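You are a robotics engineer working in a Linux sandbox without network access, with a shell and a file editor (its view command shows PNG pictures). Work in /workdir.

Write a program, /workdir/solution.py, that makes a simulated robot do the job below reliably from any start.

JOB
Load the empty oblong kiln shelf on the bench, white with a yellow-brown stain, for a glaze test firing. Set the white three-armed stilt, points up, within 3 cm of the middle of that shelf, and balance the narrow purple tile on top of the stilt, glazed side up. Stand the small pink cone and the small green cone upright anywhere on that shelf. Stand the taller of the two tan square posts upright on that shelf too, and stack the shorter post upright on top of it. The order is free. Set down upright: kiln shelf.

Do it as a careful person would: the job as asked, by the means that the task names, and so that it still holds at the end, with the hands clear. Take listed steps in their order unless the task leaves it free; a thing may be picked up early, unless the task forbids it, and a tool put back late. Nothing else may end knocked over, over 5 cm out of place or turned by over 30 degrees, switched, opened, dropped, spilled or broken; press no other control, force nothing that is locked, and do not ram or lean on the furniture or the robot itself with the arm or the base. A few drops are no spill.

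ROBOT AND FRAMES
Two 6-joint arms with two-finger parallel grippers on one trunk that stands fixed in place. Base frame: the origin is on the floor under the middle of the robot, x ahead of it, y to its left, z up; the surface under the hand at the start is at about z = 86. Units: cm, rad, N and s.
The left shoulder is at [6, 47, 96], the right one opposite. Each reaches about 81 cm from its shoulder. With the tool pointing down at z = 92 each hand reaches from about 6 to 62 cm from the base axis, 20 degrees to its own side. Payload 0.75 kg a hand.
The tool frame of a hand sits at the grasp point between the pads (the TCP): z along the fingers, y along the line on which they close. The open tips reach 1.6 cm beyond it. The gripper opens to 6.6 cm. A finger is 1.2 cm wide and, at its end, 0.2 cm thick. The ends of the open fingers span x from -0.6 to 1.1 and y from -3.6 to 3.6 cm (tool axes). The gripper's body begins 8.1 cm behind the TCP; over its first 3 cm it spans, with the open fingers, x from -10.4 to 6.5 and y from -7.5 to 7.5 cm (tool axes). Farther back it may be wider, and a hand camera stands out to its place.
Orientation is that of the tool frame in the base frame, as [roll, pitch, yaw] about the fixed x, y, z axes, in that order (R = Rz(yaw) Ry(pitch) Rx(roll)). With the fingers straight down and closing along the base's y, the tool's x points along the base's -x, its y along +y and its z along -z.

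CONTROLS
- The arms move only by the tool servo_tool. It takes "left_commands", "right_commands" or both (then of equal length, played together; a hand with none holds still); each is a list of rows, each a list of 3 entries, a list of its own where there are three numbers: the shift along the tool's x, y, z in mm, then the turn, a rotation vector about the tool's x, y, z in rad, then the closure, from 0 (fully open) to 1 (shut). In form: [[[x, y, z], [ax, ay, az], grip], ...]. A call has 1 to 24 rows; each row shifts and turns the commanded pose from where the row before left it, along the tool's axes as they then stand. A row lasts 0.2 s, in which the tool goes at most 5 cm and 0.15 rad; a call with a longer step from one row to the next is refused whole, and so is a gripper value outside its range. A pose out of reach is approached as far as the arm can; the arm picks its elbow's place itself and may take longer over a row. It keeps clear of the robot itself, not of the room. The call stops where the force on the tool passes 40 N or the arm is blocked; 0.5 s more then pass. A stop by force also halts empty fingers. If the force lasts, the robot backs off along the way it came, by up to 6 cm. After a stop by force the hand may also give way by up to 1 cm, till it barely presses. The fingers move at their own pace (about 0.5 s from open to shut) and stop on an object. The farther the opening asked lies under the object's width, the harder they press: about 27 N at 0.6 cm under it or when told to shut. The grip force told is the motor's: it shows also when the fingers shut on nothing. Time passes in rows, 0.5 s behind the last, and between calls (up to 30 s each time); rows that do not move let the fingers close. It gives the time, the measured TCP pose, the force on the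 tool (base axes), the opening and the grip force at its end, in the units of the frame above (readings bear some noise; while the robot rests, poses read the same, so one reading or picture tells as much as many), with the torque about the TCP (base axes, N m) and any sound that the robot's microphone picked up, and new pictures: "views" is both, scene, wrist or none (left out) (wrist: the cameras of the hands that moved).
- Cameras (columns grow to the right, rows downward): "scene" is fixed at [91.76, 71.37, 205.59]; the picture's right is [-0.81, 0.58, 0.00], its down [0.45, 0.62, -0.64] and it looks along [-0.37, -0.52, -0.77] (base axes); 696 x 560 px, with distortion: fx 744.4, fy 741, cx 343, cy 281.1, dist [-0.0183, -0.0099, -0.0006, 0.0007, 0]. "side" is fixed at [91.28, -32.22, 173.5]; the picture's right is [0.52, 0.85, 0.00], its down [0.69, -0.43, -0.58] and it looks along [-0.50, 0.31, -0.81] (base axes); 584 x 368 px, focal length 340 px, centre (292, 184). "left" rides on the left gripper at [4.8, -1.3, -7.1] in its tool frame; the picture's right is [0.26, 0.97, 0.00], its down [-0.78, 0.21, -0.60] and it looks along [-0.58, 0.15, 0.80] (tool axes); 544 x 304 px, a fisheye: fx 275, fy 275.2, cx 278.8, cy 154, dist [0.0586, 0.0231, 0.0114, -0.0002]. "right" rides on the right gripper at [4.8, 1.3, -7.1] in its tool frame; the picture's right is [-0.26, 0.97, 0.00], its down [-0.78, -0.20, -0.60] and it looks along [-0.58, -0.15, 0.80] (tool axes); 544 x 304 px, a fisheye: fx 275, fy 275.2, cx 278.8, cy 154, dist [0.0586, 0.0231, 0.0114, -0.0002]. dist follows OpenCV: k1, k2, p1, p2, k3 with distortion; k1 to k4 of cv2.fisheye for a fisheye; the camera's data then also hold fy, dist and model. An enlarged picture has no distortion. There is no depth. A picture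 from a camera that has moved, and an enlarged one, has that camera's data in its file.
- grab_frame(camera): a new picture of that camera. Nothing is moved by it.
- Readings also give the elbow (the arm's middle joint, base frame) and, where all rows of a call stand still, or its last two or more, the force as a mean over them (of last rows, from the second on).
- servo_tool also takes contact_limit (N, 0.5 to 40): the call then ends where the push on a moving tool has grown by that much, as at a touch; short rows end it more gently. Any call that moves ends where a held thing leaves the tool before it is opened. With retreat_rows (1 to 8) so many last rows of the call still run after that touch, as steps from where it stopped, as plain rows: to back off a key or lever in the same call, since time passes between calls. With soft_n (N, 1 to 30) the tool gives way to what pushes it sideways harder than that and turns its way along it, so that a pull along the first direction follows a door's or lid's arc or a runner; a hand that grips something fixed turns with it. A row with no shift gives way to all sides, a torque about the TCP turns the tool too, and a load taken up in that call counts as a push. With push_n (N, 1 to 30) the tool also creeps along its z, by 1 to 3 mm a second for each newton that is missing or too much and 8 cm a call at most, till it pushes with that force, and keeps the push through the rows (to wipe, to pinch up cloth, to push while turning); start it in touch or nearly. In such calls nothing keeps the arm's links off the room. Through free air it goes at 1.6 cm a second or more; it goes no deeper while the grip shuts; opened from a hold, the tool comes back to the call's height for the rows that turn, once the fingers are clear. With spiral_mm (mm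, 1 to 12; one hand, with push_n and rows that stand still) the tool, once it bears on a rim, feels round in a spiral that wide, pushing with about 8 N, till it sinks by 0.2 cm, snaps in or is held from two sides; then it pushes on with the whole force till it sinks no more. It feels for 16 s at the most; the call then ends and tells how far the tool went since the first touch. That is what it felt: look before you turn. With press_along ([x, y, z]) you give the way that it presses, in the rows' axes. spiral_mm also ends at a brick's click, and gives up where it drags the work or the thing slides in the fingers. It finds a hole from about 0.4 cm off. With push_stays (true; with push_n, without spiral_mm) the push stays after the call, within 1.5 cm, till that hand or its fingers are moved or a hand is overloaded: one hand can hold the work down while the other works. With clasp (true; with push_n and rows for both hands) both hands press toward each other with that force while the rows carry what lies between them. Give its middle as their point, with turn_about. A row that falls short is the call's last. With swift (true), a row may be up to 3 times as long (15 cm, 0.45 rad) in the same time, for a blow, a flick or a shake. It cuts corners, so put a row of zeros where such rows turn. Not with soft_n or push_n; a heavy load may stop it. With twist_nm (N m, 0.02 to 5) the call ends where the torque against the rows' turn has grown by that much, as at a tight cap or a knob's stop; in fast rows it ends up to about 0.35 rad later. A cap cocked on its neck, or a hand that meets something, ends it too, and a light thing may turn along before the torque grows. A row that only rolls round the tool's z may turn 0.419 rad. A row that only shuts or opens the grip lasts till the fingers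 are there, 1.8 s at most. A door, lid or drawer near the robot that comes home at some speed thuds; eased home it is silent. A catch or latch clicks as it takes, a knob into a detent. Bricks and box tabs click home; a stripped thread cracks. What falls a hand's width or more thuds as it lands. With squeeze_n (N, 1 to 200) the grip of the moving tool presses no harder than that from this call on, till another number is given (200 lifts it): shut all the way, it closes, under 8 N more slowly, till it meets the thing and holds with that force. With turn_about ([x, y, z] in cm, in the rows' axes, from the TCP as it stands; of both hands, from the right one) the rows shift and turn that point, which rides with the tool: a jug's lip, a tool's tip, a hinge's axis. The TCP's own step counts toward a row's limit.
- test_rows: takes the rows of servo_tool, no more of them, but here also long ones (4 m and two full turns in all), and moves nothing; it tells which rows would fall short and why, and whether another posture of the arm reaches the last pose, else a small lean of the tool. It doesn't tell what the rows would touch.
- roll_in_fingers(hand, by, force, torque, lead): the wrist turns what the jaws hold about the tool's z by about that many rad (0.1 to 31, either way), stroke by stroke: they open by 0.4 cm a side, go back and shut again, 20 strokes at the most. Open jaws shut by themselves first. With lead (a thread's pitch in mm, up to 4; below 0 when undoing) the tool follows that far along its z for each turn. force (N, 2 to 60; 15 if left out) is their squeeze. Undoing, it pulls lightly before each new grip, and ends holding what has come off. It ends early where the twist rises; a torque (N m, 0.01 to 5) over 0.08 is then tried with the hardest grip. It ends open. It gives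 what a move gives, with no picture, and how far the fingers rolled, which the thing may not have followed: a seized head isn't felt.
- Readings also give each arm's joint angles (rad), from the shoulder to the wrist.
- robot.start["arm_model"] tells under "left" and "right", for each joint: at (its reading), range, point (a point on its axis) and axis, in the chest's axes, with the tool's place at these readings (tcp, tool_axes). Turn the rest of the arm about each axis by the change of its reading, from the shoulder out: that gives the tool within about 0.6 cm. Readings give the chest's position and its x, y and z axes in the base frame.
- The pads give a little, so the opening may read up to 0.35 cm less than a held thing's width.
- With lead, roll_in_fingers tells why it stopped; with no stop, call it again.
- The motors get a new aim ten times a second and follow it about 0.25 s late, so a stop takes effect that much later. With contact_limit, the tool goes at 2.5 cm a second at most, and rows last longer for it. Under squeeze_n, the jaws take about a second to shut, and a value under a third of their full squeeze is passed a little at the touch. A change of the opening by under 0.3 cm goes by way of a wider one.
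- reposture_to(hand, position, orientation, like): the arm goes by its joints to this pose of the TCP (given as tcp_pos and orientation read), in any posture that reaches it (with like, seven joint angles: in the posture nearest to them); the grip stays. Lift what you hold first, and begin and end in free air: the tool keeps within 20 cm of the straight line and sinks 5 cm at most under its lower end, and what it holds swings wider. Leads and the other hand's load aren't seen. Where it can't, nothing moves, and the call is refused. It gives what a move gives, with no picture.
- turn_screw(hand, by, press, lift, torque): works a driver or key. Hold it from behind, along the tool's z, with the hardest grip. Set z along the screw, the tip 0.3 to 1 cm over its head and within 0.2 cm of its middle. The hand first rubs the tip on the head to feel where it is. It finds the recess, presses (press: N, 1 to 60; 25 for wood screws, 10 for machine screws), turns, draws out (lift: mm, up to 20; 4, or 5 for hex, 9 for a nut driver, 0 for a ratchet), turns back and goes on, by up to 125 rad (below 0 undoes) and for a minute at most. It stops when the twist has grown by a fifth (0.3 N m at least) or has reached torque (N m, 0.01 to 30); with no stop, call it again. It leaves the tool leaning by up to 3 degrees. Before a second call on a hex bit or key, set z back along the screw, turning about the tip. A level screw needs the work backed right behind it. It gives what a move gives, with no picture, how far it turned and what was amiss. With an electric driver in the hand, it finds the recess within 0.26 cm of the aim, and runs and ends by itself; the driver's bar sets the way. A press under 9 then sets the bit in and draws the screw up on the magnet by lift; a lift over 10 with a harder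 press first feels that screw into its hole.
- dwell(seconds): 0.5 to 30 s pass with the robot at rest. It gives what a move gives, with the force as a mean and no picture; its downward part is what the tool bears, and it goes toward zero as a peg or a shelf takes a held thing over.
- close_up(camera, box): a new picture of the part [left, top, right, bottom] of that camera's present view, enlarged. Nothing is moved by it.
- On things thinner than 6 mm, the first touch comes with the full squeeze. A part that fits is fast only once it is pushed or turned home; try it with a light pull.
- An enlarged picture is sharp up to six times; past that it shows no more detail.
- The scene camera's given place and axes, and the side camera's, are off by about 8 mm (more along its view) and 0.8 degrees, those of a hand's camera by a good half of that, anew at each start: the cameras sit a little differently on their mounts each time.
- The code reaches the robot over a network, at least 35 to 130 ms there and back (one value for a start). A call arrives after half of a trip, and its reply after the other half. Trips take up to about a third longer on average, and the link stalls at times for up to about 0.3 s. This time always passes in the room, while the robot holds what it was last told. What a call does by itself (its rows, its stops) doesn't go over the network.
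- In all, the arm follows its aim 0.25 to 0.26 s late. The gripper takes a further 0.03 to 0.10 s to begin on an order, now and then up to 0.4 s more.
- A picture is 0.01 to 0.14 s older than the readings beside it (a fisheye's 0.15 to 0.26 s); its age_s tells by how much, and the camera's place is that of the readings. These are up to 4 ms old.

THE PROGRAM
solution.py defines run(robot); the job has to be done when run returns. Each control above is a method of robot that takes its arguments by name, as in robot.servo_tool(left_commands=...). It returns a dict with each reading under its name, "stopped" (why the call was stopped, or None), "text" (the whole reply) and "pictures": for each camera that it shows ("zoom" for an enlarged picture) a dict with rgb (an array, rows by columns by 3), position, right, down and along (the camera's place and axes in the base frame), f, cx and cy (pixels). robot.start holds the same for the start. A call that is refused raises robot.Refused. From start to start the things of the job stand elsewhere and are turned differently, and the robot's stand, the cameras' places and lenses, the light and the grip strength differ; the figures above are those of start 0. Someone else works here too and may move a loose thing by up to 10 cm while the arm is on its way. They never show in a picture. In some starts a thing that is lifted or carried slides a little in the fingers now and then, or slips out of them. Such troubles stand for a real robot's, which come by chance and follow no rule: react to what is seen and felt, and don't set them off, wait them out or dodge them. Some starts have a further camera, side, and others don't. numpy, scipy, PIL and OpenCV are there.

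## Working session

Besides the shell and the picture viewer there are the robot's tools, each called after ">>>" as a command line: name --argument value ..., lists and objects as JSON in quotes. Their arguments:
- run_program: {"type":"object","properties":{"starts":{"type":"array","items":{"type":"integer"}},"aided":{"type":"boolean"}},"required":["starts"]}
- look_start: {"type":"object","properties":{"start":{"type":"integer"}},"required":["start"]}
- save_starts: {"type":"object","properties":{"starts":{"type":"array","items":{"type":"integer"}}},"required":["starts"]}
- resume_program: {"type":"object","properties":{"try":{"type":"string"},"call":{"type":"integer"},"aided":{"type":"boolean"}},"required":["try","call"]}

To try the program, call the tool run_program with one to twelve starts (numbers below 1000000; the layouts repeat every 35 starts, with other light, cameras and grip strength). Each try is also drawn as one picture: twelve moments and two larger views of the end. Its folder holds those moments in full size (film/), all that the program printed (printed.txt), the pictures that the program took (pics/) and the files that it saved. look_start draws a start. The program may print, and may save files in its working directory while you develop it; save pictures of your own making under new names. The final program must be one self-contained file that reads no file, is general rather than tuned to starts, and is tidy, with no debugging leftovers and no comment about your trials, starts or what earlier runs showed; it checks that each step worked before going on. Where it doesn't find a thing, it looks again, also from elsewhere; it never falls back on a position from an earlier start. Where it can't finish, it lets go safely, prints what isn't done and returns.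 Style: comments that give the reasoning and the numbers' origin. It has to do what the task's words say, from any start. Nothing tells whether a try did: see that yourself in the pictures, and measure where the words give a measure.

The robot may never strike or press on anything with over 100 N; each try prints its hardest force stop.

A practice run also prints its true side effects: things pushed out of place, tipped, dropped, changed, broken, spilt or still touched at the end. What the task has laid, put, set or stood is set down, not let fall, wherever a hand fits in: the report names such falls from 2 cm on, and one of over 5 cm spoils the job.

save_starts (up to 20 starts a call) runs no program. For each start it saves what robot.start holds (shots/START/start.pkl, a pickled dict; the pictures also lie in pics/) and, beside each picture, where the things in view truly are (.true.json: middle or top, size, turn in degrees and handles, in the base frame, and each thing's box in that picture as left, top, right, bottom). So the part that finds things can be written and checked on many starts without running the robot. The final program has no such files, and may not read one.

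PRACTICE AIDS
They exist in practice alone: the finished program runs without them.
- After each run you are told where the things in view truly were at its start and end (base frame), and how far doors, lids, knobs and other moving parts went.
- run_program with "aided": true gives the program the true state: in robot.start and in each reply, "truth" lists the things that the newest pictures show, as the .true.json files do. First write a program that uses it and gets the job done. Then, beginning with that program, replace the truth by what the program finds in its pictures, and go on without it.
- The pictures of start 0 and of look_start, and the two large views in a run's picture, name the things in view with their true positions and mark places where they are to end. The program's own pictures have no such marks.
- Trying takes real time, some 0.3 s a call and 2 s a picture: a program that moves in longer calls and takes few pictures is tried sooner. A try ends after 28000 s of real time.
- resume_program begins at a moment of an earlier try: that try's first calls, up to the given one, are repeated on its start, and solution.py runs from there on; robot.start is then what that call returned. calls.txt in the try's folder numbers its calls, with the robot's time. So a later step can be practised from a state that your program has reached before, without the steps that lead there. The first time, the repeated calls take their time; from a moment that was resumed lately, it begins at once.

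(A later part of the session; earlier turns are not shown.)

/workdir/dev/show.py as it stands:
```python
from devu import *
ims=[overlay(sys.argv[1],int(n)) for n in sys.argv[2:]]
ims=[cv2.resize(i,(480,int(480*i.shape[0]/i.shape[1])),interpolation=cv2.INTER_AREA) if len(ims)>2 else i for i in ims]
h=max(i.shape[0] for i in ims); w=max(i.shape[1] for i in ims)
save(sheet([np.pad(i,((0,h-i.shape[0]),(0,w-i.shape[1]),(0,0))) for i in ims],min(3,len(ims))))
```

```bash
cd /workdir; cat dev/p9_plan.py
```

```text
# ---------------------------------------------------------------------------
# Planning. Every choice has a cost, about 1 for a mild drawback and infinite for what can't be done.
# ---------------------------------------------------------------------------

Grasp = namedtuple("Grasp", "tool width")                   # the tool's pose in the thing's frame
Plan = namedtuple("Plan", "cost arm name grasp goal")
# How the fingers lean against a thing's own vertical; the steep ones serve for one that has fallen over.
LEANS = np.array([-35, -25, -12, 0, 10, 20, 28, 35, 41, 46, 50]) * DEG
STEEP_LEANS = np.array([-115, -100, -85, -70, -60, -52, -44, 56, 65, 75, 90, 105, 120]) * DEG
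# How far each finger stands off the thing on the way in, and after letting go.
ROOM_TO_PICK, ROOM_TO_LEAVE = 0.8, 0.45
BENCH_SOLID = Shape([box(-50, 150, -150, 150, -20, 0)], spacing=50)
SHELF_SOLID = Shape([box(-25, 25, -12.5, 12.5, 0, SHELF_HEIGHT)], spacing=0.6)
# How high things are carried: the hand strays by 0.3 cm, and a post may slide down in it by 2 cm.
# Other things, which a touch would upset, are passed higher still.
LIFT, EXTRA_LIFT = 2.3, 0.8


@functools.cache
def grasps(name):
    """The ways to hold a thing: tool poses in its frame, widths and costs."""
    if name == "stilt":
        # By an arm. Holding it far out puts the hub beyond the fingers, which adds reach.
        holds = [(*rot([0, 0, k * 120 * DEG])[:2, 0] * r, 0.3, k * 120 * DEG + turn, 1.2, cost)
                 for k in range(3) for r, cost in ((2.1, 0), (2.7, 0.2)) for turn in (0, np.pi)]
    elif name == "tile":
        # Off the middle, the fingers miss the stilt's points, but the tile's weight twists them.
        holds = [(x, 0, 0.3, turn, 1.9, (x / 4) ** 2) for x in np.arange(-4.8, 4.9, 1.2) for turn in (0, np.pi)]
    elif "cone" in name:
        # By the plate, as the spike would snap.
        holds = [(0, 0, 0.2, k * np.pi / 2, 3.4 if k % 2 else 2.6, 0.2 * (k % 2)) for k in range(4)]
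    else:
        # Not below the centre of mass, so that the post hangs straight, with a good length to slide.
        half, _, height = SHAPES[name].corners.max(0)
        holds = [(0, 0, max(height / 2, height - 4), k * np.pi / 2, 2 * half, 0) for k in range(4)]
    tools, widths, costs, leans = [], [], [], [*LEANS, *STEEP_LEANS] if FALLEN[name] else LEANS
    for (x, y, z, heading, width, cost), lean in itertools.product(holds, leans):
        # Leaning lowers one end of the fingertips' edges.
        pinch, turn = [x, y, max(z, 0.2 + 0.48 * min(abs(np.sin(lean)), 0.77))], tool_turn(heading, lean)
        tools.append(pose(turn, pinch - turn @ PINCH))
        widths.append(round(width, 1))
        costs.append(cost)
    if name == "stilt":
        # On its points, its arms are held alike, but from their other face.
        tools += [STILT_OVER @ tool for tool in tools]
        widths, costs = 2 * widths, 2 * costs
    return np.array(tools), np.array(widths), np.array(costs)


def opening(width, room):
    return round(min(width + 2 * room, OPEN), 1)


def withdrawn(name, frames, tools):
    """The tool drawn off the thing, half back along the fingers and half upward, till it is well above."""
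    top = (frames[..., 2, :3] @ SHAPES[name].corners.T).max(-1) + frames[..., 2, 3]
    way = UP - tools[..., :3, 2]
    rise = np.maximum(top + 2.5 - (tools[..., :3, :3] @ PINCH + tools[..., :3, 3])[..., 2], 5.5)
    return poses(tools[..., :3, :3], tools[..., :3, 3] + way * (rise / way[..., 2])[..., None])


def posture_cost(arm, q):
    """Keeps off the joints' ends, off a straight wrist, where the rolls swing wildly, and off a straight
    elbow: below 0.7 rad its friction reads as a force of 40 N and stops the arm."""
    waist, shoulder, elbow, forearm, wrist, roll = np.moveaxis(q, -1, 0)
    inside = ((q > arm.chain.limits[:, 0] + 0.1) & (q < arm.chain.limits[:, 1] - 0.1)).all(-1)
    fine = inside & (np.abs(waist) < 2) & (elbow > 0.68) & (elbow < 2.8) & (np.abs(forearm) < 2.2) & (wrist > 0.25)
    cost = (np.interp(elbow, [0.68, 0.8, 1.15], [7, 1.5, 0]) + np.interp(wrist, [0.25, 0.6], [1.5, 0])
            + 0.3 * forearm ** 2 + 0.1 * roll ** 2)
    # Where something has gone wrong once, another posture is likelier to do.
    cost += 3 * sum(np.abs(q - mishap).max(-1) < 0.15 for mishap in arm.mishaps)
    return np.where(fine, cost, np.inf)


def pose_cost(arm, tools):
    """The cost of picking or putting with the tool so.

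    Leaning beyond -46 or 57 degrees, a camera housing meets the bench unless the fingers are well above it.
    """
    lean = np.arctan2(-tools[..., 2, 0], -tools[..., 2, 2])
    fine = (lean > -62 * DEG) & (lean < 76 * DEG) & (np.abs(tools[..., 2, 1]) < 0.4)
    costs = np.where(fine, 0.5 * ((lean - 0.1) / 0.6) ** 2 + 8 * ((lean < -46 * DEG) | (lean > 57 * DEG)), np.inf)
    costs[fine] += posture_cost(arm, arm.posture(tools[fine]))
    return costs


def gap_between(shape, frames, solids):
    """For each of the shape's poses, roughly the least distance to the solids, up to 4 cm."""
    gaps = np.full(len(frames), 4.0)
    for other, frame in solids:
        relative = inverse(frame) @ frames
        turn, place = relative[:, :3, :3], relative[:, None, :3, 3]
        near = shape.distance((other.middle - place) @ turn)[:, 0] < other.radius + gaps
        if near.any():
            turn, place = turn[near], place[near]
            gaps[near] = np.min([gaps[near], other.distance(shape.skin @ turn.transpose(0, 2, 1) + place).min(1),
                                 shape.distance((other.skin - place) @ turn).min(1)], 0)
    return gaps


def room(arm, tools, gap, solids, own=3):
    """For each pose of the tool, the least distance of hand and forearm to the solids and the arm itself."""
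    hand = hand_shape(gap)
    gaps = gap_between(hand, tools, solids)
    _, elbow, wrist = arm.chain.forward(arm.posture(tools) + arm.offsets)
    shoulder = np.broadcast_to(arm.chain.shoulder, elbow.shape)

    def along(a, b, last=1.0):
        return apply(arm.base, a[:, None] + np.linspace(0, last, 9)[:, None] * (b - a)[:, None])

    forearm = along(elbow, wrist)
    for shape, frame in solids:
        gaps = np.minimum(gaps, shape.distance(apply(inverse(frame), forearm)).min(1) - 3.2)
    # The arm's own parts as rows of balls: the foot, the upper arm and the forearm short of the wrist.
    # Their places are exactly known, so room there counts `own` times as much.
    for balls, radius in ((along(shoulder - 12 * UP, shoulder), 7.5), (along(shoulder, elbow), 4.5),
                          (along(elbow, wrist, 0.64), 2.2)):
        local = (balls - tools[:, None, :3, 3]) @ tools[:, :3, :3]
        gaps = np.minimum(gaps, own * (hand.distance(local).min(1) - radius))
    return gaps


def tightness(gaps):
    return np.where(gaps > 0.3, np.interp(gaps, [0.3, 0.8, 2.5], [3, 1, 0]), np.inf)


def grounds(world):
    return [(BENCH_SOLID, flat_pose(0, 0, BENCH_Z, 0)), (SHELF_SOLID, world.shelf)]


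def clutter(world):
    return [(world.clutter, np.eye(4))]


def access_cost(world, arm, name, frames, tools, gap):
    """The cost of the hand's way between holding the thing in each pose and being drawn off it."""
    # Fingertips that hold a thing very low may touch the ground with it.
    spare = 0.0 if name in world.things else 0.35
    away = withdrawn(name, frames, tools)
    cost = np.where(np.isfinite(posture_cost(arm, arm.posture(away))), 0.0, np.inf)
    for share in (0, 0.2, 0.5, 1):
        some = np.isfinite(cost)
        stage = tools[some] + share * (away[some] - tools[some])
        cost[some] = np.maximum(cost[some], tightness(room(arm, stage, gap, world.solids(name))))
        if share in (0, 1):
            cost[some] += np.where(gap_between(hand_shape(gap), stage, grounds(world)) > -spare, 0, np.inf)
            # What passes for clutter may be only a stain or a shadow, so it does not rule a way out.
            cost[some] += 3 * (gap_between(hand_shape(gap), stage, clutter(world)) < 0.5)
    return cost


def pick_costs(world, arm, name):
    """What each grasp costs where the thing now is."""
    tools, widths, costs = grasps(name)
    frame = world.things[name]
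    costs = costs + pose_cost(arm, frame @ tools)
    for width in np.unique(widths):
        some = np.isfinite(costs) & (widths == width)
        if some.any():
            costs[some] += access_cost(world, arm, name, frame, frame @ tools[some],
                                       opening(width, ROOM_TO_PICK))
    return costs


def on_support(name, goal):
    return name in SUPPORT and goal[2, 3] > SHELF_Z + 0.5 and goal[2, 2] > 0.9


def hover_height(name, goal):
    """How high over its goal a thing arrives."""
    return LIFT + EXTRA_LIFT * on_support(name, goal)


def reach_costs(arm, goals, tools):
    """The cost of the arm's posture for each goal (rows) and grasp (columns)."""
    placed = goals[:, None] @ tools
    placed[..., 2, 3] += 1.0
    return pose_cost(arm, placed)


def all_turns(name, frames, costs):
    """The poses with all their look-alikes, which differ in where a given hold puts the hand."""
    return (frames[:, None] @ look_alikes(name)).reshape(-1, 4, 4), np.repeat(costs, SHAPES[name].symmetry)


def spread_out(world, name, points, yaws):
    """Poses at those points that leave room round the thing, and the cost of their crowding."""
    nearest = np.full(len(points), 20.0)
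    for shape, frame in world.solids(name):
        offsets = points[:, None, :2] - apply(frame, shape.skin)[:, :2]
        nearest = np.minimum(nearest, np.linalg.norm(offsets, axis=-1).min(1))
    free = nearest - np.linalg.norm(SHAPES[name].corners[:, :2], axis=1).max()
    frames = poses(turns(2, yaws), points[free > 1.5, None]).reshape(-1, 4, 4)
    return frames, np.repeat(np.interp(free[free > 1.5], [1.5, 4, 9], [3, 1, 0]), len(yaws))


def goals_for(world, name):
    """The poses in which a thing may end, and their costs."""
    if name in SUPPORT:
        frames = world.things[SUPPORT[name]] @ SEATS[name]
        return frames, np.zeros(len(frames))
    yaws = np.arange(0, 360 / SHAPES[name].symmetry, 15) * DEG
    if name == "stilt":
        # Up to 1.6 of the 3 cm allowed may be spent on reach; the rest is left for errors.
        spots = np.vstack([[0, 0, SHELF_HEIGHT], ring(0.8, SHELF_HEIGHT, 8), ring(1.6, SHELF_HEIGHT, 12)])
        frames, costs = spread_out(world, name, apply(world.shelf, spots), yaws)
        return frames, costs + 0.6 * ((frames[:, :2, 3] - world.shelf[:2, 3]) ** 2).sum(1)
    # Well inside the rim, and outside the circle that the tile may sweep round the middle.
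    spots = plane_grid(-21, 21.1, -8.75, 8.8, SHELF_HEIGHT, 1.75).reshape(-1, 3)
    frames, costs = spread_out(world, name, apply(world.shelf, spots[np.abs(spots[:, 0]) > 12]), yaws)
    local = np.abs(apply(inverse(world.shelf), frames[:, :3, 3]))
    costs += np.interp((SHELF_HALF - local[:, :2]).min(1), [3.5, 5.5], [0.5, 0])
    return frames, costs + np.interp(local[:, 0], [12, 16], [1, 0])


def follow_up_costs(world, arms, name, goals):
    """For each goal of the stilt or the tall post, the cost of then setting its load on it."""
    load = next((load for load in SUPPORT if SUPPORT[load] == name), None)
    if load is None:
        return np.zeros(len(goals))
    (tools, widths, plain), (seats, _) = grasps(load), all_turns(load, SEATS[load], 0)
    hand, seated = hand_shape(opening(widths[0], ROOM_TO_LEAVE)), (seats[:, None] @ tools).reshape(-1, 4, 4)
    fit = tightness(gap_between(hand, seated, [(SHAPES[name], UPRIGHT)])).reshape(len(seats), -1)
    best = np.full(len(goals), 30.0)
    for arm in arms:
        # A grasp that can't be had now can still be had by setting the load down on the way.
        costs = np.minimum(pick_costs(world, arm, load), plain + 6) if world.knows(load) else plain
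        for seat, tight in zip(seats, fit):
            some = np.isfinite(tight + costs)
            best = np.minimum(best, (reach_costs(arm, goals @ seat, tools[some]) + (tight + costs)[some]).min(1))
    return best - best.min()


def level_routes(start, end):
    """The thing's poses, about 1.5 cm or 8 degrees apart, along the straight way and along bows beside it."""
    a, b = start[:3, 3], end[:3, 3]
    length = np.linalg.norm((b - a)[:2])
    across = np.cross(UP, b - a) / (length + 1e-6)
    turn = wrap(yaw_of(end @ inverse(start)))
    bows = [(0, 0)] + list(itertools.product((-8, 8, -16, 16), (0, -0.7, 0.7))) * int(length > 8)
    # The roll joint may allow only the long way round.
    for total in (turn, turn - 2 * np.pi * np.sign(turn)):
        tilt = rotvec(rot([0, 0, -total]) @ end[:3, :3] @ start[:3, :3].T)
        share = np.linspace(0, 1, int(max(length / 1.3, np.hypot(total, np.linalg.norm(tilt)) / 0.14)) + 3)
        turned = turns(2, total * share) @ Rotation.from_rotvec(np.outer(share, tilt)).as_matrix() @ start[:3, :3]
        for width, skew in bows:
            aside = width * (np.sin(np.pi * share) + skew / 2 * np.sin(2 * np.pi * share))
            yield poses(turned, a + np.outer(share, b - a) + np.outer(aside, across))


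def drivable(arm, q):
    """Whether the arm can go along those postures without stretching more than at their ends."""
    return (q[:, 2].min() > min(q[[0, -1], 2].min(), 0.8) - 0.04 and q[:, 4].min() > 0.2
            and np.abs(np.diff(q, axis=0)).max() < 0.5
            and ((q > arm.chain.limits[:, 0] + 0.06) & (q < arm.chain.limits[:, 1] - 0.06)).all())


def margins(frames, end_gaps, margin):
    """The room that a path must keep: the margin, or less near its ends, which are as tight as they are.

    The gaps have a row for each end and a column for each kind of obstacle.
    """
    away = np.linalg.norm(frames[:, None, :2, 3] - frames[[0, -1], :2, 3], axis=-1, keepdims=True)
    return np.minimum((end_gaps - 0.15 + 0.08 * away).min(1), margin)


def carry_path(world, arm, name, grasp, start, goal):
    """The poses through which a lifted thing is carried to just over its goal, and what that way costs.

    It keeps as low as all else allows, so that a thing that slips has little way to fall.
    """
    end, shape = shifted(goal, hover_height(name, goal) * UP), SHAPES[name]
    solids = world.solids(name) + grounds(world)

    def gaps(frames):
        tools, sagged = frames @ grasp.tool, poses(frames[:, :3, :3], frames[:, :3, 3] - EXTRA_LIFT * UP)
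        known = [gap_between(shape, frames, solids), gap_between(shape, sagged, world.solids(name)),
                 room(arm, tools, grasp.width, solids)]
        # The clutter's height has a centimetre to spare in it.
        raised = poses(frames[:, :3, :3], frames[:, :3, 3] + 1.0 * UP)
        unknown = [gap_between(shape, raised, clutter(world)),
                   gap_between(hand_shape(grasp.width), raised @ grasp.tool, clutter(world))]
        return np.c_[np.min(known, 0), np.min(unknown, 0)]

    end_gaps, best = gaps(np.array([start, end])), (None, np.inf)
    for frames in level_routes(start, end):
        run = np.r_[0, np.cumsum(np.linalg.norm(np.diff(frames[:, :2, 3], axis=0), axis=1))]
        detour = 0.04 * (run[-1] - np.linalg.norm((end - start)[:2, 3]))
        if detour > best[1] - 0.3 or not drivable(arm, arm.posture(frames @ grasp.tool)):
            continue
        need, blocked = margins(frames, end_gaps, LIFT - 0.15), np.ones(len(frames), bool)
        for height in BENCH_Z + LIFT + np.array([0, 1.2, 2.2, 3.4, 4.6, 6, 7.5, 9.6, 11.5, 13.6, 16, 19, 23]):
            if blocked.any():
                frames[blocked, 2, 3] = height
                blocked[blocked] = (gaps(frames[blocked]) < need[blocked]).any(1)
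        # Steps in height become steep ramps, and the ends are joined straight up and down.
        frames[[0, -1], 2, 3] = start[2, 3], end[2, 3]
        frames[:, 2, 3] = (frames[:, 2, 3] - 2 * np.abs(run - run[:, None])).max(1)
        frames = np.concatenate([np.linspace(start, frames[0], 4), frames[1:-1], np.linspace(frames[-1], end, 4)])
        over = (frames[:, 2, 3] - SHELF_Z - LIFT).clip(0)
        cost = detour + 0.012 * over.sum() + 0.15 * max(over.max() - over[[0, -1]].max(), 0)
        if not blocked.any() and cost < best[1] and drivable(arm, arm.posture(frames @ grasp.tool)):
            best = (frames, cost)
    return best


def split_at_climbs(frames):
    """The path in legs that end where it has just risen to cross something."""
    legs, first, heights = [], 0, frames[:, 2, 3]
    for i in range(1, len(frames) - 1):
        onward = np.linalg.norm((frames[-1] - frames[i])[:2, 3])
        if heights[i] > heights[first:i].min() + 0.9 and heights[i + 1] < heights[i] + 0.1 and onward > 1:
            legs.append(frames[first:i + 1])
            first = i
    return legs + [frames[first:]]


def best_put(world, arm, name, start, holds, goals):
    """The cheapest plan to take a lifted thing from the start to one of the goals with one of the holds."""
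    (tools, widths, hold_costs), (frames, goal_costs) = holds, all_turns(name, *goals)
    usable = np.isfinite(hold_costs)
    tools, widths, hold_costs = tools[usable], widths[usable], hold_costs[usable]
    way = np.linalg.norm(frames[:, :3, 3] - start[:3, 3], axis=1)
    costs = (goal_costs + 0.03 * way)[:, None] + hold_costs + reach_costs(arm, frames, tools)
    order = np.argsort(costs, axis=None)[:min(np.isfinite(costs).sum(), 1500)]
    best, tried = Plan(np.inf, arm, name, None, None), np.zeros(len(tools))
    # Collisions are dear to test, so the choices are tested in batches, the cheapest first.
    for first in range(0, len(order), 150):
        goal, hold = np.unravel_index(order[first:first + 150], costs.shape)
        total = costs[goal, hold]
        if total[0] > best.cost - 0.5:
            break
        for width in np.unique(widths[hold]):
            some = widths[hold] == width
            total[some] += access_cost(world, arm, name, frames[goal[some]], frames[goal[some]] @ tools[hold[some]],
                                       opening(width, ROOM_TO_LEAVE))
        for i in np.argsort(total):
            # A hold that has been tried twice would do little better with another goal.
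            if total[i] < best.cost - 0.5 and tried[hold[i]] < max(2, 8 // len(tools)) and tried.sum() < 12:
                tried[hold[i]] += 1
                grasp = Grasp(tools[hold[i]], widths[hold[i]])
                cost = total[i] + carry_path(world, arm, name, grasp, start, frames[goal[i]])[1]
                if cost < best.cost:
                    best = Plan(cost, arm, name, grasp, frames[goal[i]])
    return best


def plan_move(world, arms, name, goals):
    """The cheapest plan for a thing that is yet to be picked up."""
    tools, widths, _ = grasps(name)
    start = shifted(world.things[name], LIFT * UP)
    return min((best_put(world, arm, name, start, (tools, widths, pick_costs(world, arm, name)), goals)
                for arm in arms), key=lambda plan: plan.cost)


def spare_goals(world, name, rests):
    """Poses of those kinds on free bench before the shelves, where a thing can wait for another grasp."""
    size = SHAPES[name].radius
    points = plane_grid(25.5 + size / 2, 50 - size, -48, 48, BENCH_Z, 4).reshape(-1, 3)
    points = points[(world.clutter.distance(points) > size + 2) & ~world.on_shelf(points, -size - 2)]
    frames, costs = [], []
    for rest in rests:
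        yaws = np.arange(0, 360 / SHAPES[name].symmetry, 30) if abs(rest[2, 2]) > 0.9 else np.arange(0, 360, 45)
        flat, crowding = spread_out(world, name, points, yaws * DEG)
        frames.append(flat @ rest)
        costs.append(crowding + 3 * (1 - rest[2, 2]))
    return np.concatenate(frames), np.concatenate(costs)


def waiting_goals(world, name, start):
    """Spare poses for a thing that is now so. One that has fallen over may stay so, and only be turned."""
    return spare_goals(world, name, [UPRIGHT] + [nearest_rest(name, start)] * bool(fallen(start)))


def relay_goals(world, arms, name, start, goals):
    """The spare poses, each with the cost of going on from there to one of the goals."""
    frames, costs = waiting_goals(world, name, start)
    (tools, _, plain), (ends, end_costs) = grasps(name), all_turns(name, *goals)
    onward = np.full(len(frames), np.inf)
    for arm in arms:
        finish = (reach_costs(arm, ends, tools) + end_costs[:, None]).min(0) + plain
        some = np.isfinite(finish)
        onward = np.minimum(onward, (reach_costs(arm, frames, tools[some]) + finish[some]).min(1, initial=np.inf))
    return frames, costs + onward


def plan_thing(world, arms, name, start, move):
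    """A plan that takes the thing to its goal or, if that is much dearer, to a place on the way.

    `move` gives the cheapest plan for some goals.
    """
    if name in TILTED and fallen(start):
        goals = spare_goals(world, name, TILTED[name])
    elif name in SUPPORT and not world.done(SUPPORT[name]):
        return move(waiting_goals(world, name, start))
    else:
        frames, costs = goals_for(world, name)
        goals = frames, costs + follow_up_costs(world, arms, name, frames)
    plan = move(goals)
    if plan.cost > 8 and len(goals[0]):
        relay = move(relay_goals(world, arms, name, start, goals))
        if relay.cost < plan.cost:
            later = copy.copy(world)
            later.things = {**world.things, name: relay.goal}
            if plan_move(later, arms, name, goals).cost + 4 < plan.cost:
                return relay
    return plan


def between(first, last):
    return np.linspace(first, last, int(np.abs(last - first).max() / 0.04) + 2)


def ways_up(arm, q):
    """Ways to raise the hand from a posture, the plainest first."""
    tool = arm.tool(q)
    # Swinging the shoulder back works from any posture, but it also moves the hand outward.
    ways = [q[None]] + [between(q, q - angle * np.eye(6)[1]) for angle in (0.12, 0.25, 0.45)]
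    for way, length in itertools.product((UP - tool[:3, 2], UP, -tool[:3, 2]), (7, 14)):
        line = arm.posture(np.linspace(tool, shifted(tool, length * way / np.linalg.norm(way)), 10))
        ways += [line] * bool(drivable(arm, line))
    return ways


def free_path(world, arm, goal):
    """Postures, leg by leg, that take the empty hand to the goal posture; None if all ways are shut."""
    solids = world.solids() + grounds(world) + clutter(world)
    outs, ins = ways_up(arm, arm.q), ways_up(arm, goal)
    # A way that lacks some of the 3 cm of room, or a little near a tight end, is the last resort.
    best = (0.55, None)
    for first, last in sorted(itertools.product(range(len(outs)), range(len(ins))), key=sum):
        legs = [outs[first], between(outs[first][-1], ins[last][-1]), ins[last][::-1]]
        tools = arm.tool(np.concatenate(legs))
        gaps = room(arm, tools, round(arm.gap, 1), solids, own=10)[:, None]
        need = margins(tools, gaps[[0, -1]], 3.0)
        lack = ((need - gaps) / np.maximum(need, 0.5)).max()
        if lack < best[0]:
            best = (lack, [leg for leg in legs if len(leg) > 1])
        if lack <= 0:
            break
    return best[1]


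def viewpoint(world, arms, point, earlier):
    """The arm and posture that best see the point, from another side than the earlier cameras' places."""
    turn = tool_turn(np.arange(0, 360, 30)[:, None] * DEG, np.array([0, 20, 40]) * DEG).reshape(-1, 3, 3)
    # A point here in the tool frame shows between the open fingers, 24 cm from the camera.
    tools = poses(turn, point - turn @ [-5, 0, 15])
    best = (np.inf, None, None)
    for arm in arms:
        q, eyes = arm.posture(tools), (tools @ arm.given_mount)[:, :3, 3]
        cost = posture_cost(arm, q) + tightness(room(arm, tools, OPEN, world.solids() + grounds(world)) - 1.5)
        cost += 5 * np.array([hidden_by(world.solids(*world.lost), eye, point[None] + UP)[0] for eye in eyes])
        cost += 0.2 * (eyes[:, 2].max() - eyes[:, 2])
        for other in earlier:
            cost += 3 * (np.linalg.norm(eyes - other, axis=1) < 15)
        if cost.min() < best[0]:
            best = (cost.min(), arm, q[cost.argmin()])
    return best[1:]
```

```bash
cd /workdir/dev; cat devu.py | head -70; OMP_NUM_THREADS=1 timeout 100 python show.py 030_start4330 55 56 57 58 59 60
```

```text
import sys; sys.path.insert(0,'/workdir/dev')
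from lib import *
import pickle,time,json,glob
np.set_printoptions(precision=2,suppress=True,linewidth=170)
NAMES={'kiln stilt':'stilt','liner tile':'tile','firing cone':'pink cone','guard cone':'green cone','kiln post':'tall post','short kiln post':'short post'}
def truth_poses(things):
    o={}
    for t in things:
        if t['name']=='half kiln shelf' and 'top' in t: o['shelf']=flat_pose(*t['top'][:2],86,t['yaw']*DEG)
        if t['name'] in NAMES:
            F=flat_pose(*t['centre'][:2],t['foot_top_z'][0],t['yaw']*DEG)
            if t['name']=='kiln stilt': F=F@flat_pose(-0.59,0,0,0)
            o[NAMES[t['name']]]=F
    return o
def shot(s):
    d=pickle.load(open(f'/workdir/shots/{s}/start.pkl','rb')); tt=[]
    for f in glob.glob(f'/workdir/shots/{s}/pics/*.true.json'): tt+=json.load(open(f))['things']
    return d,truth_poses(tt)
def draw(view,shape,frame,im,col=(0,255,0)):
    p=view.project(apply(frame,shape.points[shape.visible(apply(inverse(frame),view.frame[:3,3]))]))
    for q in p.clip(-1e4,1e4): cv2.circle(im,(int(q[0]*8),int(q[1]*8)),6,col,-1,cv2.LINE_AA,3)
def u8(v): return np.ascontiguousarray(v.rgb.clip(0,255).astype(np.uint8))
def save(im,f='/workdir/dev/v.png'): cv2.imwrite(f,im[...,::-1])
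def sheet(ims,n):
    ims=list(ims)+[np.zeros_like(ims[0])]*(-len(ims)%n)
    return np.vstack([np.hstack(ims[i:i+n]) for i in range(0,len(ims),n)])
SETS=(5,7,11,19,20,21,29,31,32)
def load_set(s):
    D=pickle.load(open(f'/workdir/dev/set{s}.pkl','rb'))
    for v in [D['scene'],D['whole']]+D['wrist']: v.rgb=v.rgb.astype(np.float32); v.smooth=blur(v.rgb,0.8); v.wood=wood_tone(v) if v.shows(v.project(plane_grid(26,50,-60,60,86,0.7))).sum()>50 else None
    return D
def load_view(run,n):
    d=pickle.load(open(glob.glob(f'/workdir/runs/{run}')[0]+'/v%03d.pkl'%n,'rb')); v=View.__new__(View)
    v.rgb=cv2.imdecode(d['rgb'],1).astype(np.float32); v.size=np.array(v.rgb.shape[1::-1]); v.smooth=blur(v.rgb,0.8)
    v.usable=np.unpackbits(d['usable'])[:v.size.prod()].reshape(v.rgb.shape[:2])>0
    for k in ('frame','focal','centre','lens','dist','wood'): setattr(v,k,d[k])
    return v,d
def overlay(run,n):
    v,d=load_view(run,n); im=u8(v)
    for k,f in d['things'].items(): draw(v,SHAPES[k],f,im)
    if d['held']: draw(v,SHAPES[d['held'][0]],d['held'][1],im,(255,0,0))
    cv2.putText(im,str(n),(5,20),0,0.7,(255,255,0),2); return im
def load_pic(path):
    d=json.load(open(path+'.json')); d['rgb']=cv2.imread(path+'.png')[...,::-1].copy(); return d
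```

View /workdir/dev/v.png

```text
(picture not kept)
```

```bash
cd /workdir; cat dev/p5_find.py
```

```text
# ---------------------------------------------------------------------------
# Finding the small things: by colour first, then by their outlines
# ---------------------------------------------------------------------------

def ramp(values, low, high):
    return np.clip((values - low) / (high - low), 0, 1)


def likeness(view, name, points):
    """From 0 to 1, how well the picture has that thing's colour at the points; NaN where unseen.

    In redness and yellowness against the wood, white is (-0.12, -0.16), purple (0.05, -0.55), pink
    (0, -0.12) to (0.3, 0) in shade, green (-0.22, 0) and tan (-0.05, 0.2) to (0.2, 0.55) in shade.
    """
    pixels = view.project(points)
    flat = np.resize(pixels, (pixels.size // 2000 + 1, 1000, 2))
    rgb = sample(view.smooth, flat).reshape(-1, 3)[:pixels.size // 2].reshape(points.shape)
    _, red, yellow = np.moveaxis(tones(rgb) - view.wood, -1, 0)
    if name == "stilt":
        like = ramp(-red - yellow, 0.05, 0.16) * ramp(-np.abs(red - yellow), -0.18, -0.1)
    elif name == "tile":
        like = ramp(-yellow, 0.2, 0.33)
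    elif name == "pink cone":
        like = ramp(red - yellow, 0.04, 0.1) * ramp(yellow, -0.35, -0.25) * ramp(red, -0.1, -0.05)
    elif name == "green cone":
        like = ramp(0.7 * yellow - red, 0.06, 0.13) * ramp(-red, 0.03, 0.1)
    else:
        like = ramp(yellow - red, 0.09, 0.18) * ramp(yellow, 0.06, 0.12)
    ahead = (points - view.frame[:3, 3]) @ view.frame[:3, 2] > 2
    return np.where(view.shows(pixels) & ahead, like, np.nan)


def edge_field(view, points, radius):
    """Round the points, the strength of edges in eight directions, at 5 pixels a cm and spread by one."""
    scale, pixels = view.pixels_per_cm(points.mean(0)), view.project(points)
    zoom = min(5 / scale, 1.0)
    low = np.clip(pixels.min(0) - 1.4 * radius * scale, 0, view.size - 24).astype(int)
    high = np.clip(pixels.max(0) + 1.4 * radius * scale, low + 24, view.size).astype(int)
    crop = view.rgb[low[1]:high[1], low[0]:high[0]]
    small = cv2.resize(crop, tuple(np.ceil((high - low) * zoom).astype(int) + 1), interpolation=cv2.INTER_AREA)
    level = np.log(blur(small, 0.6) + 25)
    mean = level.mean(-1, keepdims=True)
    down, right = np.gradient(np.concatenate([mean, 1.7 * (level - mean)], -1), axis=(0, 1))
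    xx, xy, yy = (right * right).sum(-1), (right * down).sum(-1), (down * down).sum(-1)
    field = []
    for angle in np.arange(8, dtype=np.float32) * np.pi / 8:
        across = xx * np.cos(angle) ** 2 + xy * np.sin(2 * angle) + yy * np.sin(angle) ** 2
        strength = (np.sqrt(across.clip(0)) - 1.5 * np.sqrt((xx + yy - across).clip(0))).clip(0)
        field.append(cv2.dilate(strength / (strength + 0.03), np.ones((3, 3))))
    return np.array(field), low, np.array(small.shape[1::-1]) / (high - low)


def guesses(view, name, rest, places, count):
    """The likeliest poses of a thing that lies as `rest` has it at one of the places."""
    shape = SHAPES[name]
    core = apply(rest, shape.core)
    axis = np.outer(np.percentile(core[:, 2], [10, 50, 90]), UP)
    places = places[np.nan_to_num(likeness(view, name, places[:, None] + axis)).max(1) > 0.5]
    if not len(places):
        return []
    # Seen from afar, the same edges show over a wide block of places.
    size = 0.2 * np.linalg.norm(places - view.frame[:3, 3], axis=1).min()
    blocks = np.unique(np.c_[places[:, :2] // size, places[:, 2]], axis=0, return_inverse=True)[1].ravel()
    period = 2 * np.pi / (shape.symmetry if abs(rest[2, 2]) > 0.9 else 1)
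    yaws = np.linspace(0, period, int(period * max(np.linalg.norm(core[:, :2], axis=1).max(), 1.8) / 0.5), False)
    found = []
    for block in range(blocks.max() + 1):
        spots = places[blocks == block]
        middle = spots.mean(0)
        field, low, zoom = edge_field(view, spots + apply(rest, shape.middle), shape.radius)
        for yaw in yaws:
            frame = flat_pose(*middle, yaw) @ rest
            seen = np.nonzero(shape.visible(apply(inverse(frame), view.frame[:3, 3])))[0]
            seen = seen[::len(seen) // 45 + 1]
            points = apply(frame, shape.points[seen])
            along = view.project(points + 0.05 * shape.tangents[seen] @ frame[:3, :3].T) - view.project(points)
            bins = np.round(np.arctan2(along[:, 0], -along[:, 1]) * 8 / np.pi).astype(int) % 8
            pixels = view.project(points + (spots - middle)[:, None])
            cells = ((pixels - low + 0.5) * zoom).astype(int).clip(0, np.array(field.shape[:0:-1]) - 1)
            edges = np.where(view.shows(pixels), field[bins, cells[..., 1], cells[..., 0]], 0.3).mean(1)
            colour = likeness(view, name, apply(frame, shape.core) + (spots - middle)[:, None])
            score = edges * (0.3 + np.nan_to_num(colour, nan=0.3).mean(1))
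            found += [(score[i], yaw, *spots[i]) for i in np.argsort(-score)[:3]]
    best = []
    for _, yaw, *place in sorted(found, reverse=True):
        frame = flat_pose(*place, yaw) @ rest
        if all(np.linalg.norm(frame[:3, 3] - other[:3, 3]) > 1.5
               or abs(wrap(yaw - yaw_of(other @ inverse(rest)), period)) > 0.5 for other in best):
            best.append(frame)
            if len(best) == count:
                break
    return best


Fit = namedtuple("Fit", "frame quality share")      # how well it fits, and how much is in view: 0 to 1
# How far a fit may shift along and turn about each axis.
ON_A_SURFACE = [1.0, 1.0, 1e-4, 1e-5, 1e-5, 0.3]
ANYHOW = [1.0, 1.0, 0.6, 0.15, 0.15, 0.3]
# Poses that a fit can mistake for the right one: a cone turned on the spot, the tile slid along itself.
MISTAKES = {name: [flat_pose(0, 0, 0, k * np.pi / 2) for k in (1, 2, 3)] * ("cone" in name) for name in THINGS}
MISTAKES["tile"] = [flat_pose(x, 0, 0, 0) for x in np.arange(-10.45, 10.5, 1.1)]


def fit_edges(views, name, frame, freedom, axes, reaches=(0.6, 0.3, 0.15)):
    """Fits the thing's edges, within the freedom about those axes, to views given with what may hide it."""
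    shape, local, x = SHAPES[name], inverse(axes) @ frame, np.zeros(6)

    def placed(step):
        return axes @ nudged(np.eye(4), step) @ local

    for reach in reaches:
        found = []
        for view, others in views:
            pixels = reach * view.pixels_per_cm(apply(frame, shape.middle))
            matches = strong(edge_matches(view, shape, placed(x), max(pixels, 2), others), 0.035)
            found.append((view, matches, np.sqrt(np.minimum(matches[3] / 0.15, 1)) / max(0.2 * pixels, 0.5)))
        if sum(len(weight) for _, _, weight in found) < 10:
            break
        x, _ = robust_fit(lambda step: np.concatenate([weight * edge_misses(view, matches, placed(step))
                                                       for view, matches, weight in found]), x, freedom, 1.0, 4)
    return placed(x)


def judge(view, name, frame, others):
    """How well the view bears out the thing's edges and colour in that pose."""
    shape, eye = SHAPES[name], view.frame[:3, 3]
    scale = view.pixels_per_cm(apply(frame, shape.middle))
    matches = edge_matches(view, shape, frame, max(0.2 * scale, 3), others)
    share = len(matches[0]) / max(shape.visible(apply(inverse(frame), eye)).sum(), 1)
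    core = apply(frame, shape.core)
    colour = likeness(view, name, core)[~hidden_by(others, eye, core)]
    if len(matches[0]) < 10 or np.isnan(colour).all():
        return Fit(frame, 0.0, 0.0)
    near = ramp(-np.abs(edge_misses(view, matches, frame)) / max(0.07 * scale, 0.8), -2, -1)
    support = (near * ramp(matches[3], 0.02, 0.08)).mean()
    # In the hand's shade the stilt's white takes on the bench's colour; so near, its outline is proof enough.
    tint = max(ramp(np.nanmean(colour), 0.1, 0.5), 0.9 * (name == "stilt" and scale > 15))
    return Fit(frame, float(support * tint), float(share))


def fit_thing(view, name, frame, others, freedom=ON_A_SURFACE, reaches=(0.6, 0.3, 0.15)):
    axes = pose(np.eye(3), frame[:3, 3])
    return judge(view, name, fit_edges([(view, others)], name, frame, freedom, axes, reaches), others)


def better(fit, rivals, by):
    """The best of the rivals if it beats the fit by that much, and not by going out of view; else the fit."""
    rivals = [rival for rival in rivals if rival.quality > fit.quality + by and rival.share > 0.8 * fit.share]
    return max(rivals, key=lambda rival: rival.quality, default=fit)


def best_fit(view, name, frame, others):
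    """Fits a thing that rests about there. Where that leaves a doubt, other explanations are tried."""
    fit = fit_thing(view, name, frame, others)
    if 0.3 < fit.quality < 0.95 and view.pixels_per_cm(frame[:3, 3]) > 10:
        fit = better(fit, [fit_thing(view, name, fit.frame @ change, others)
                           for change in MISTAKES[name] if frame[2, 2] > 0.9], 0.03)
    # Only a camera near by that sees most of a thing can tell that it is propped on something.
    if 0.15 < fit.quality < 0.8 and fit.share > 0.6 and np.linalg.norm((frame - view.frame)[:3, 3]) < 45:
        fit = better(fit, [fit_thing(view, name, fit.frame, others, ANYHOW, reaches=(0.9, 0.6, 0.3, 0.15))], 0.15)
    return fit
```

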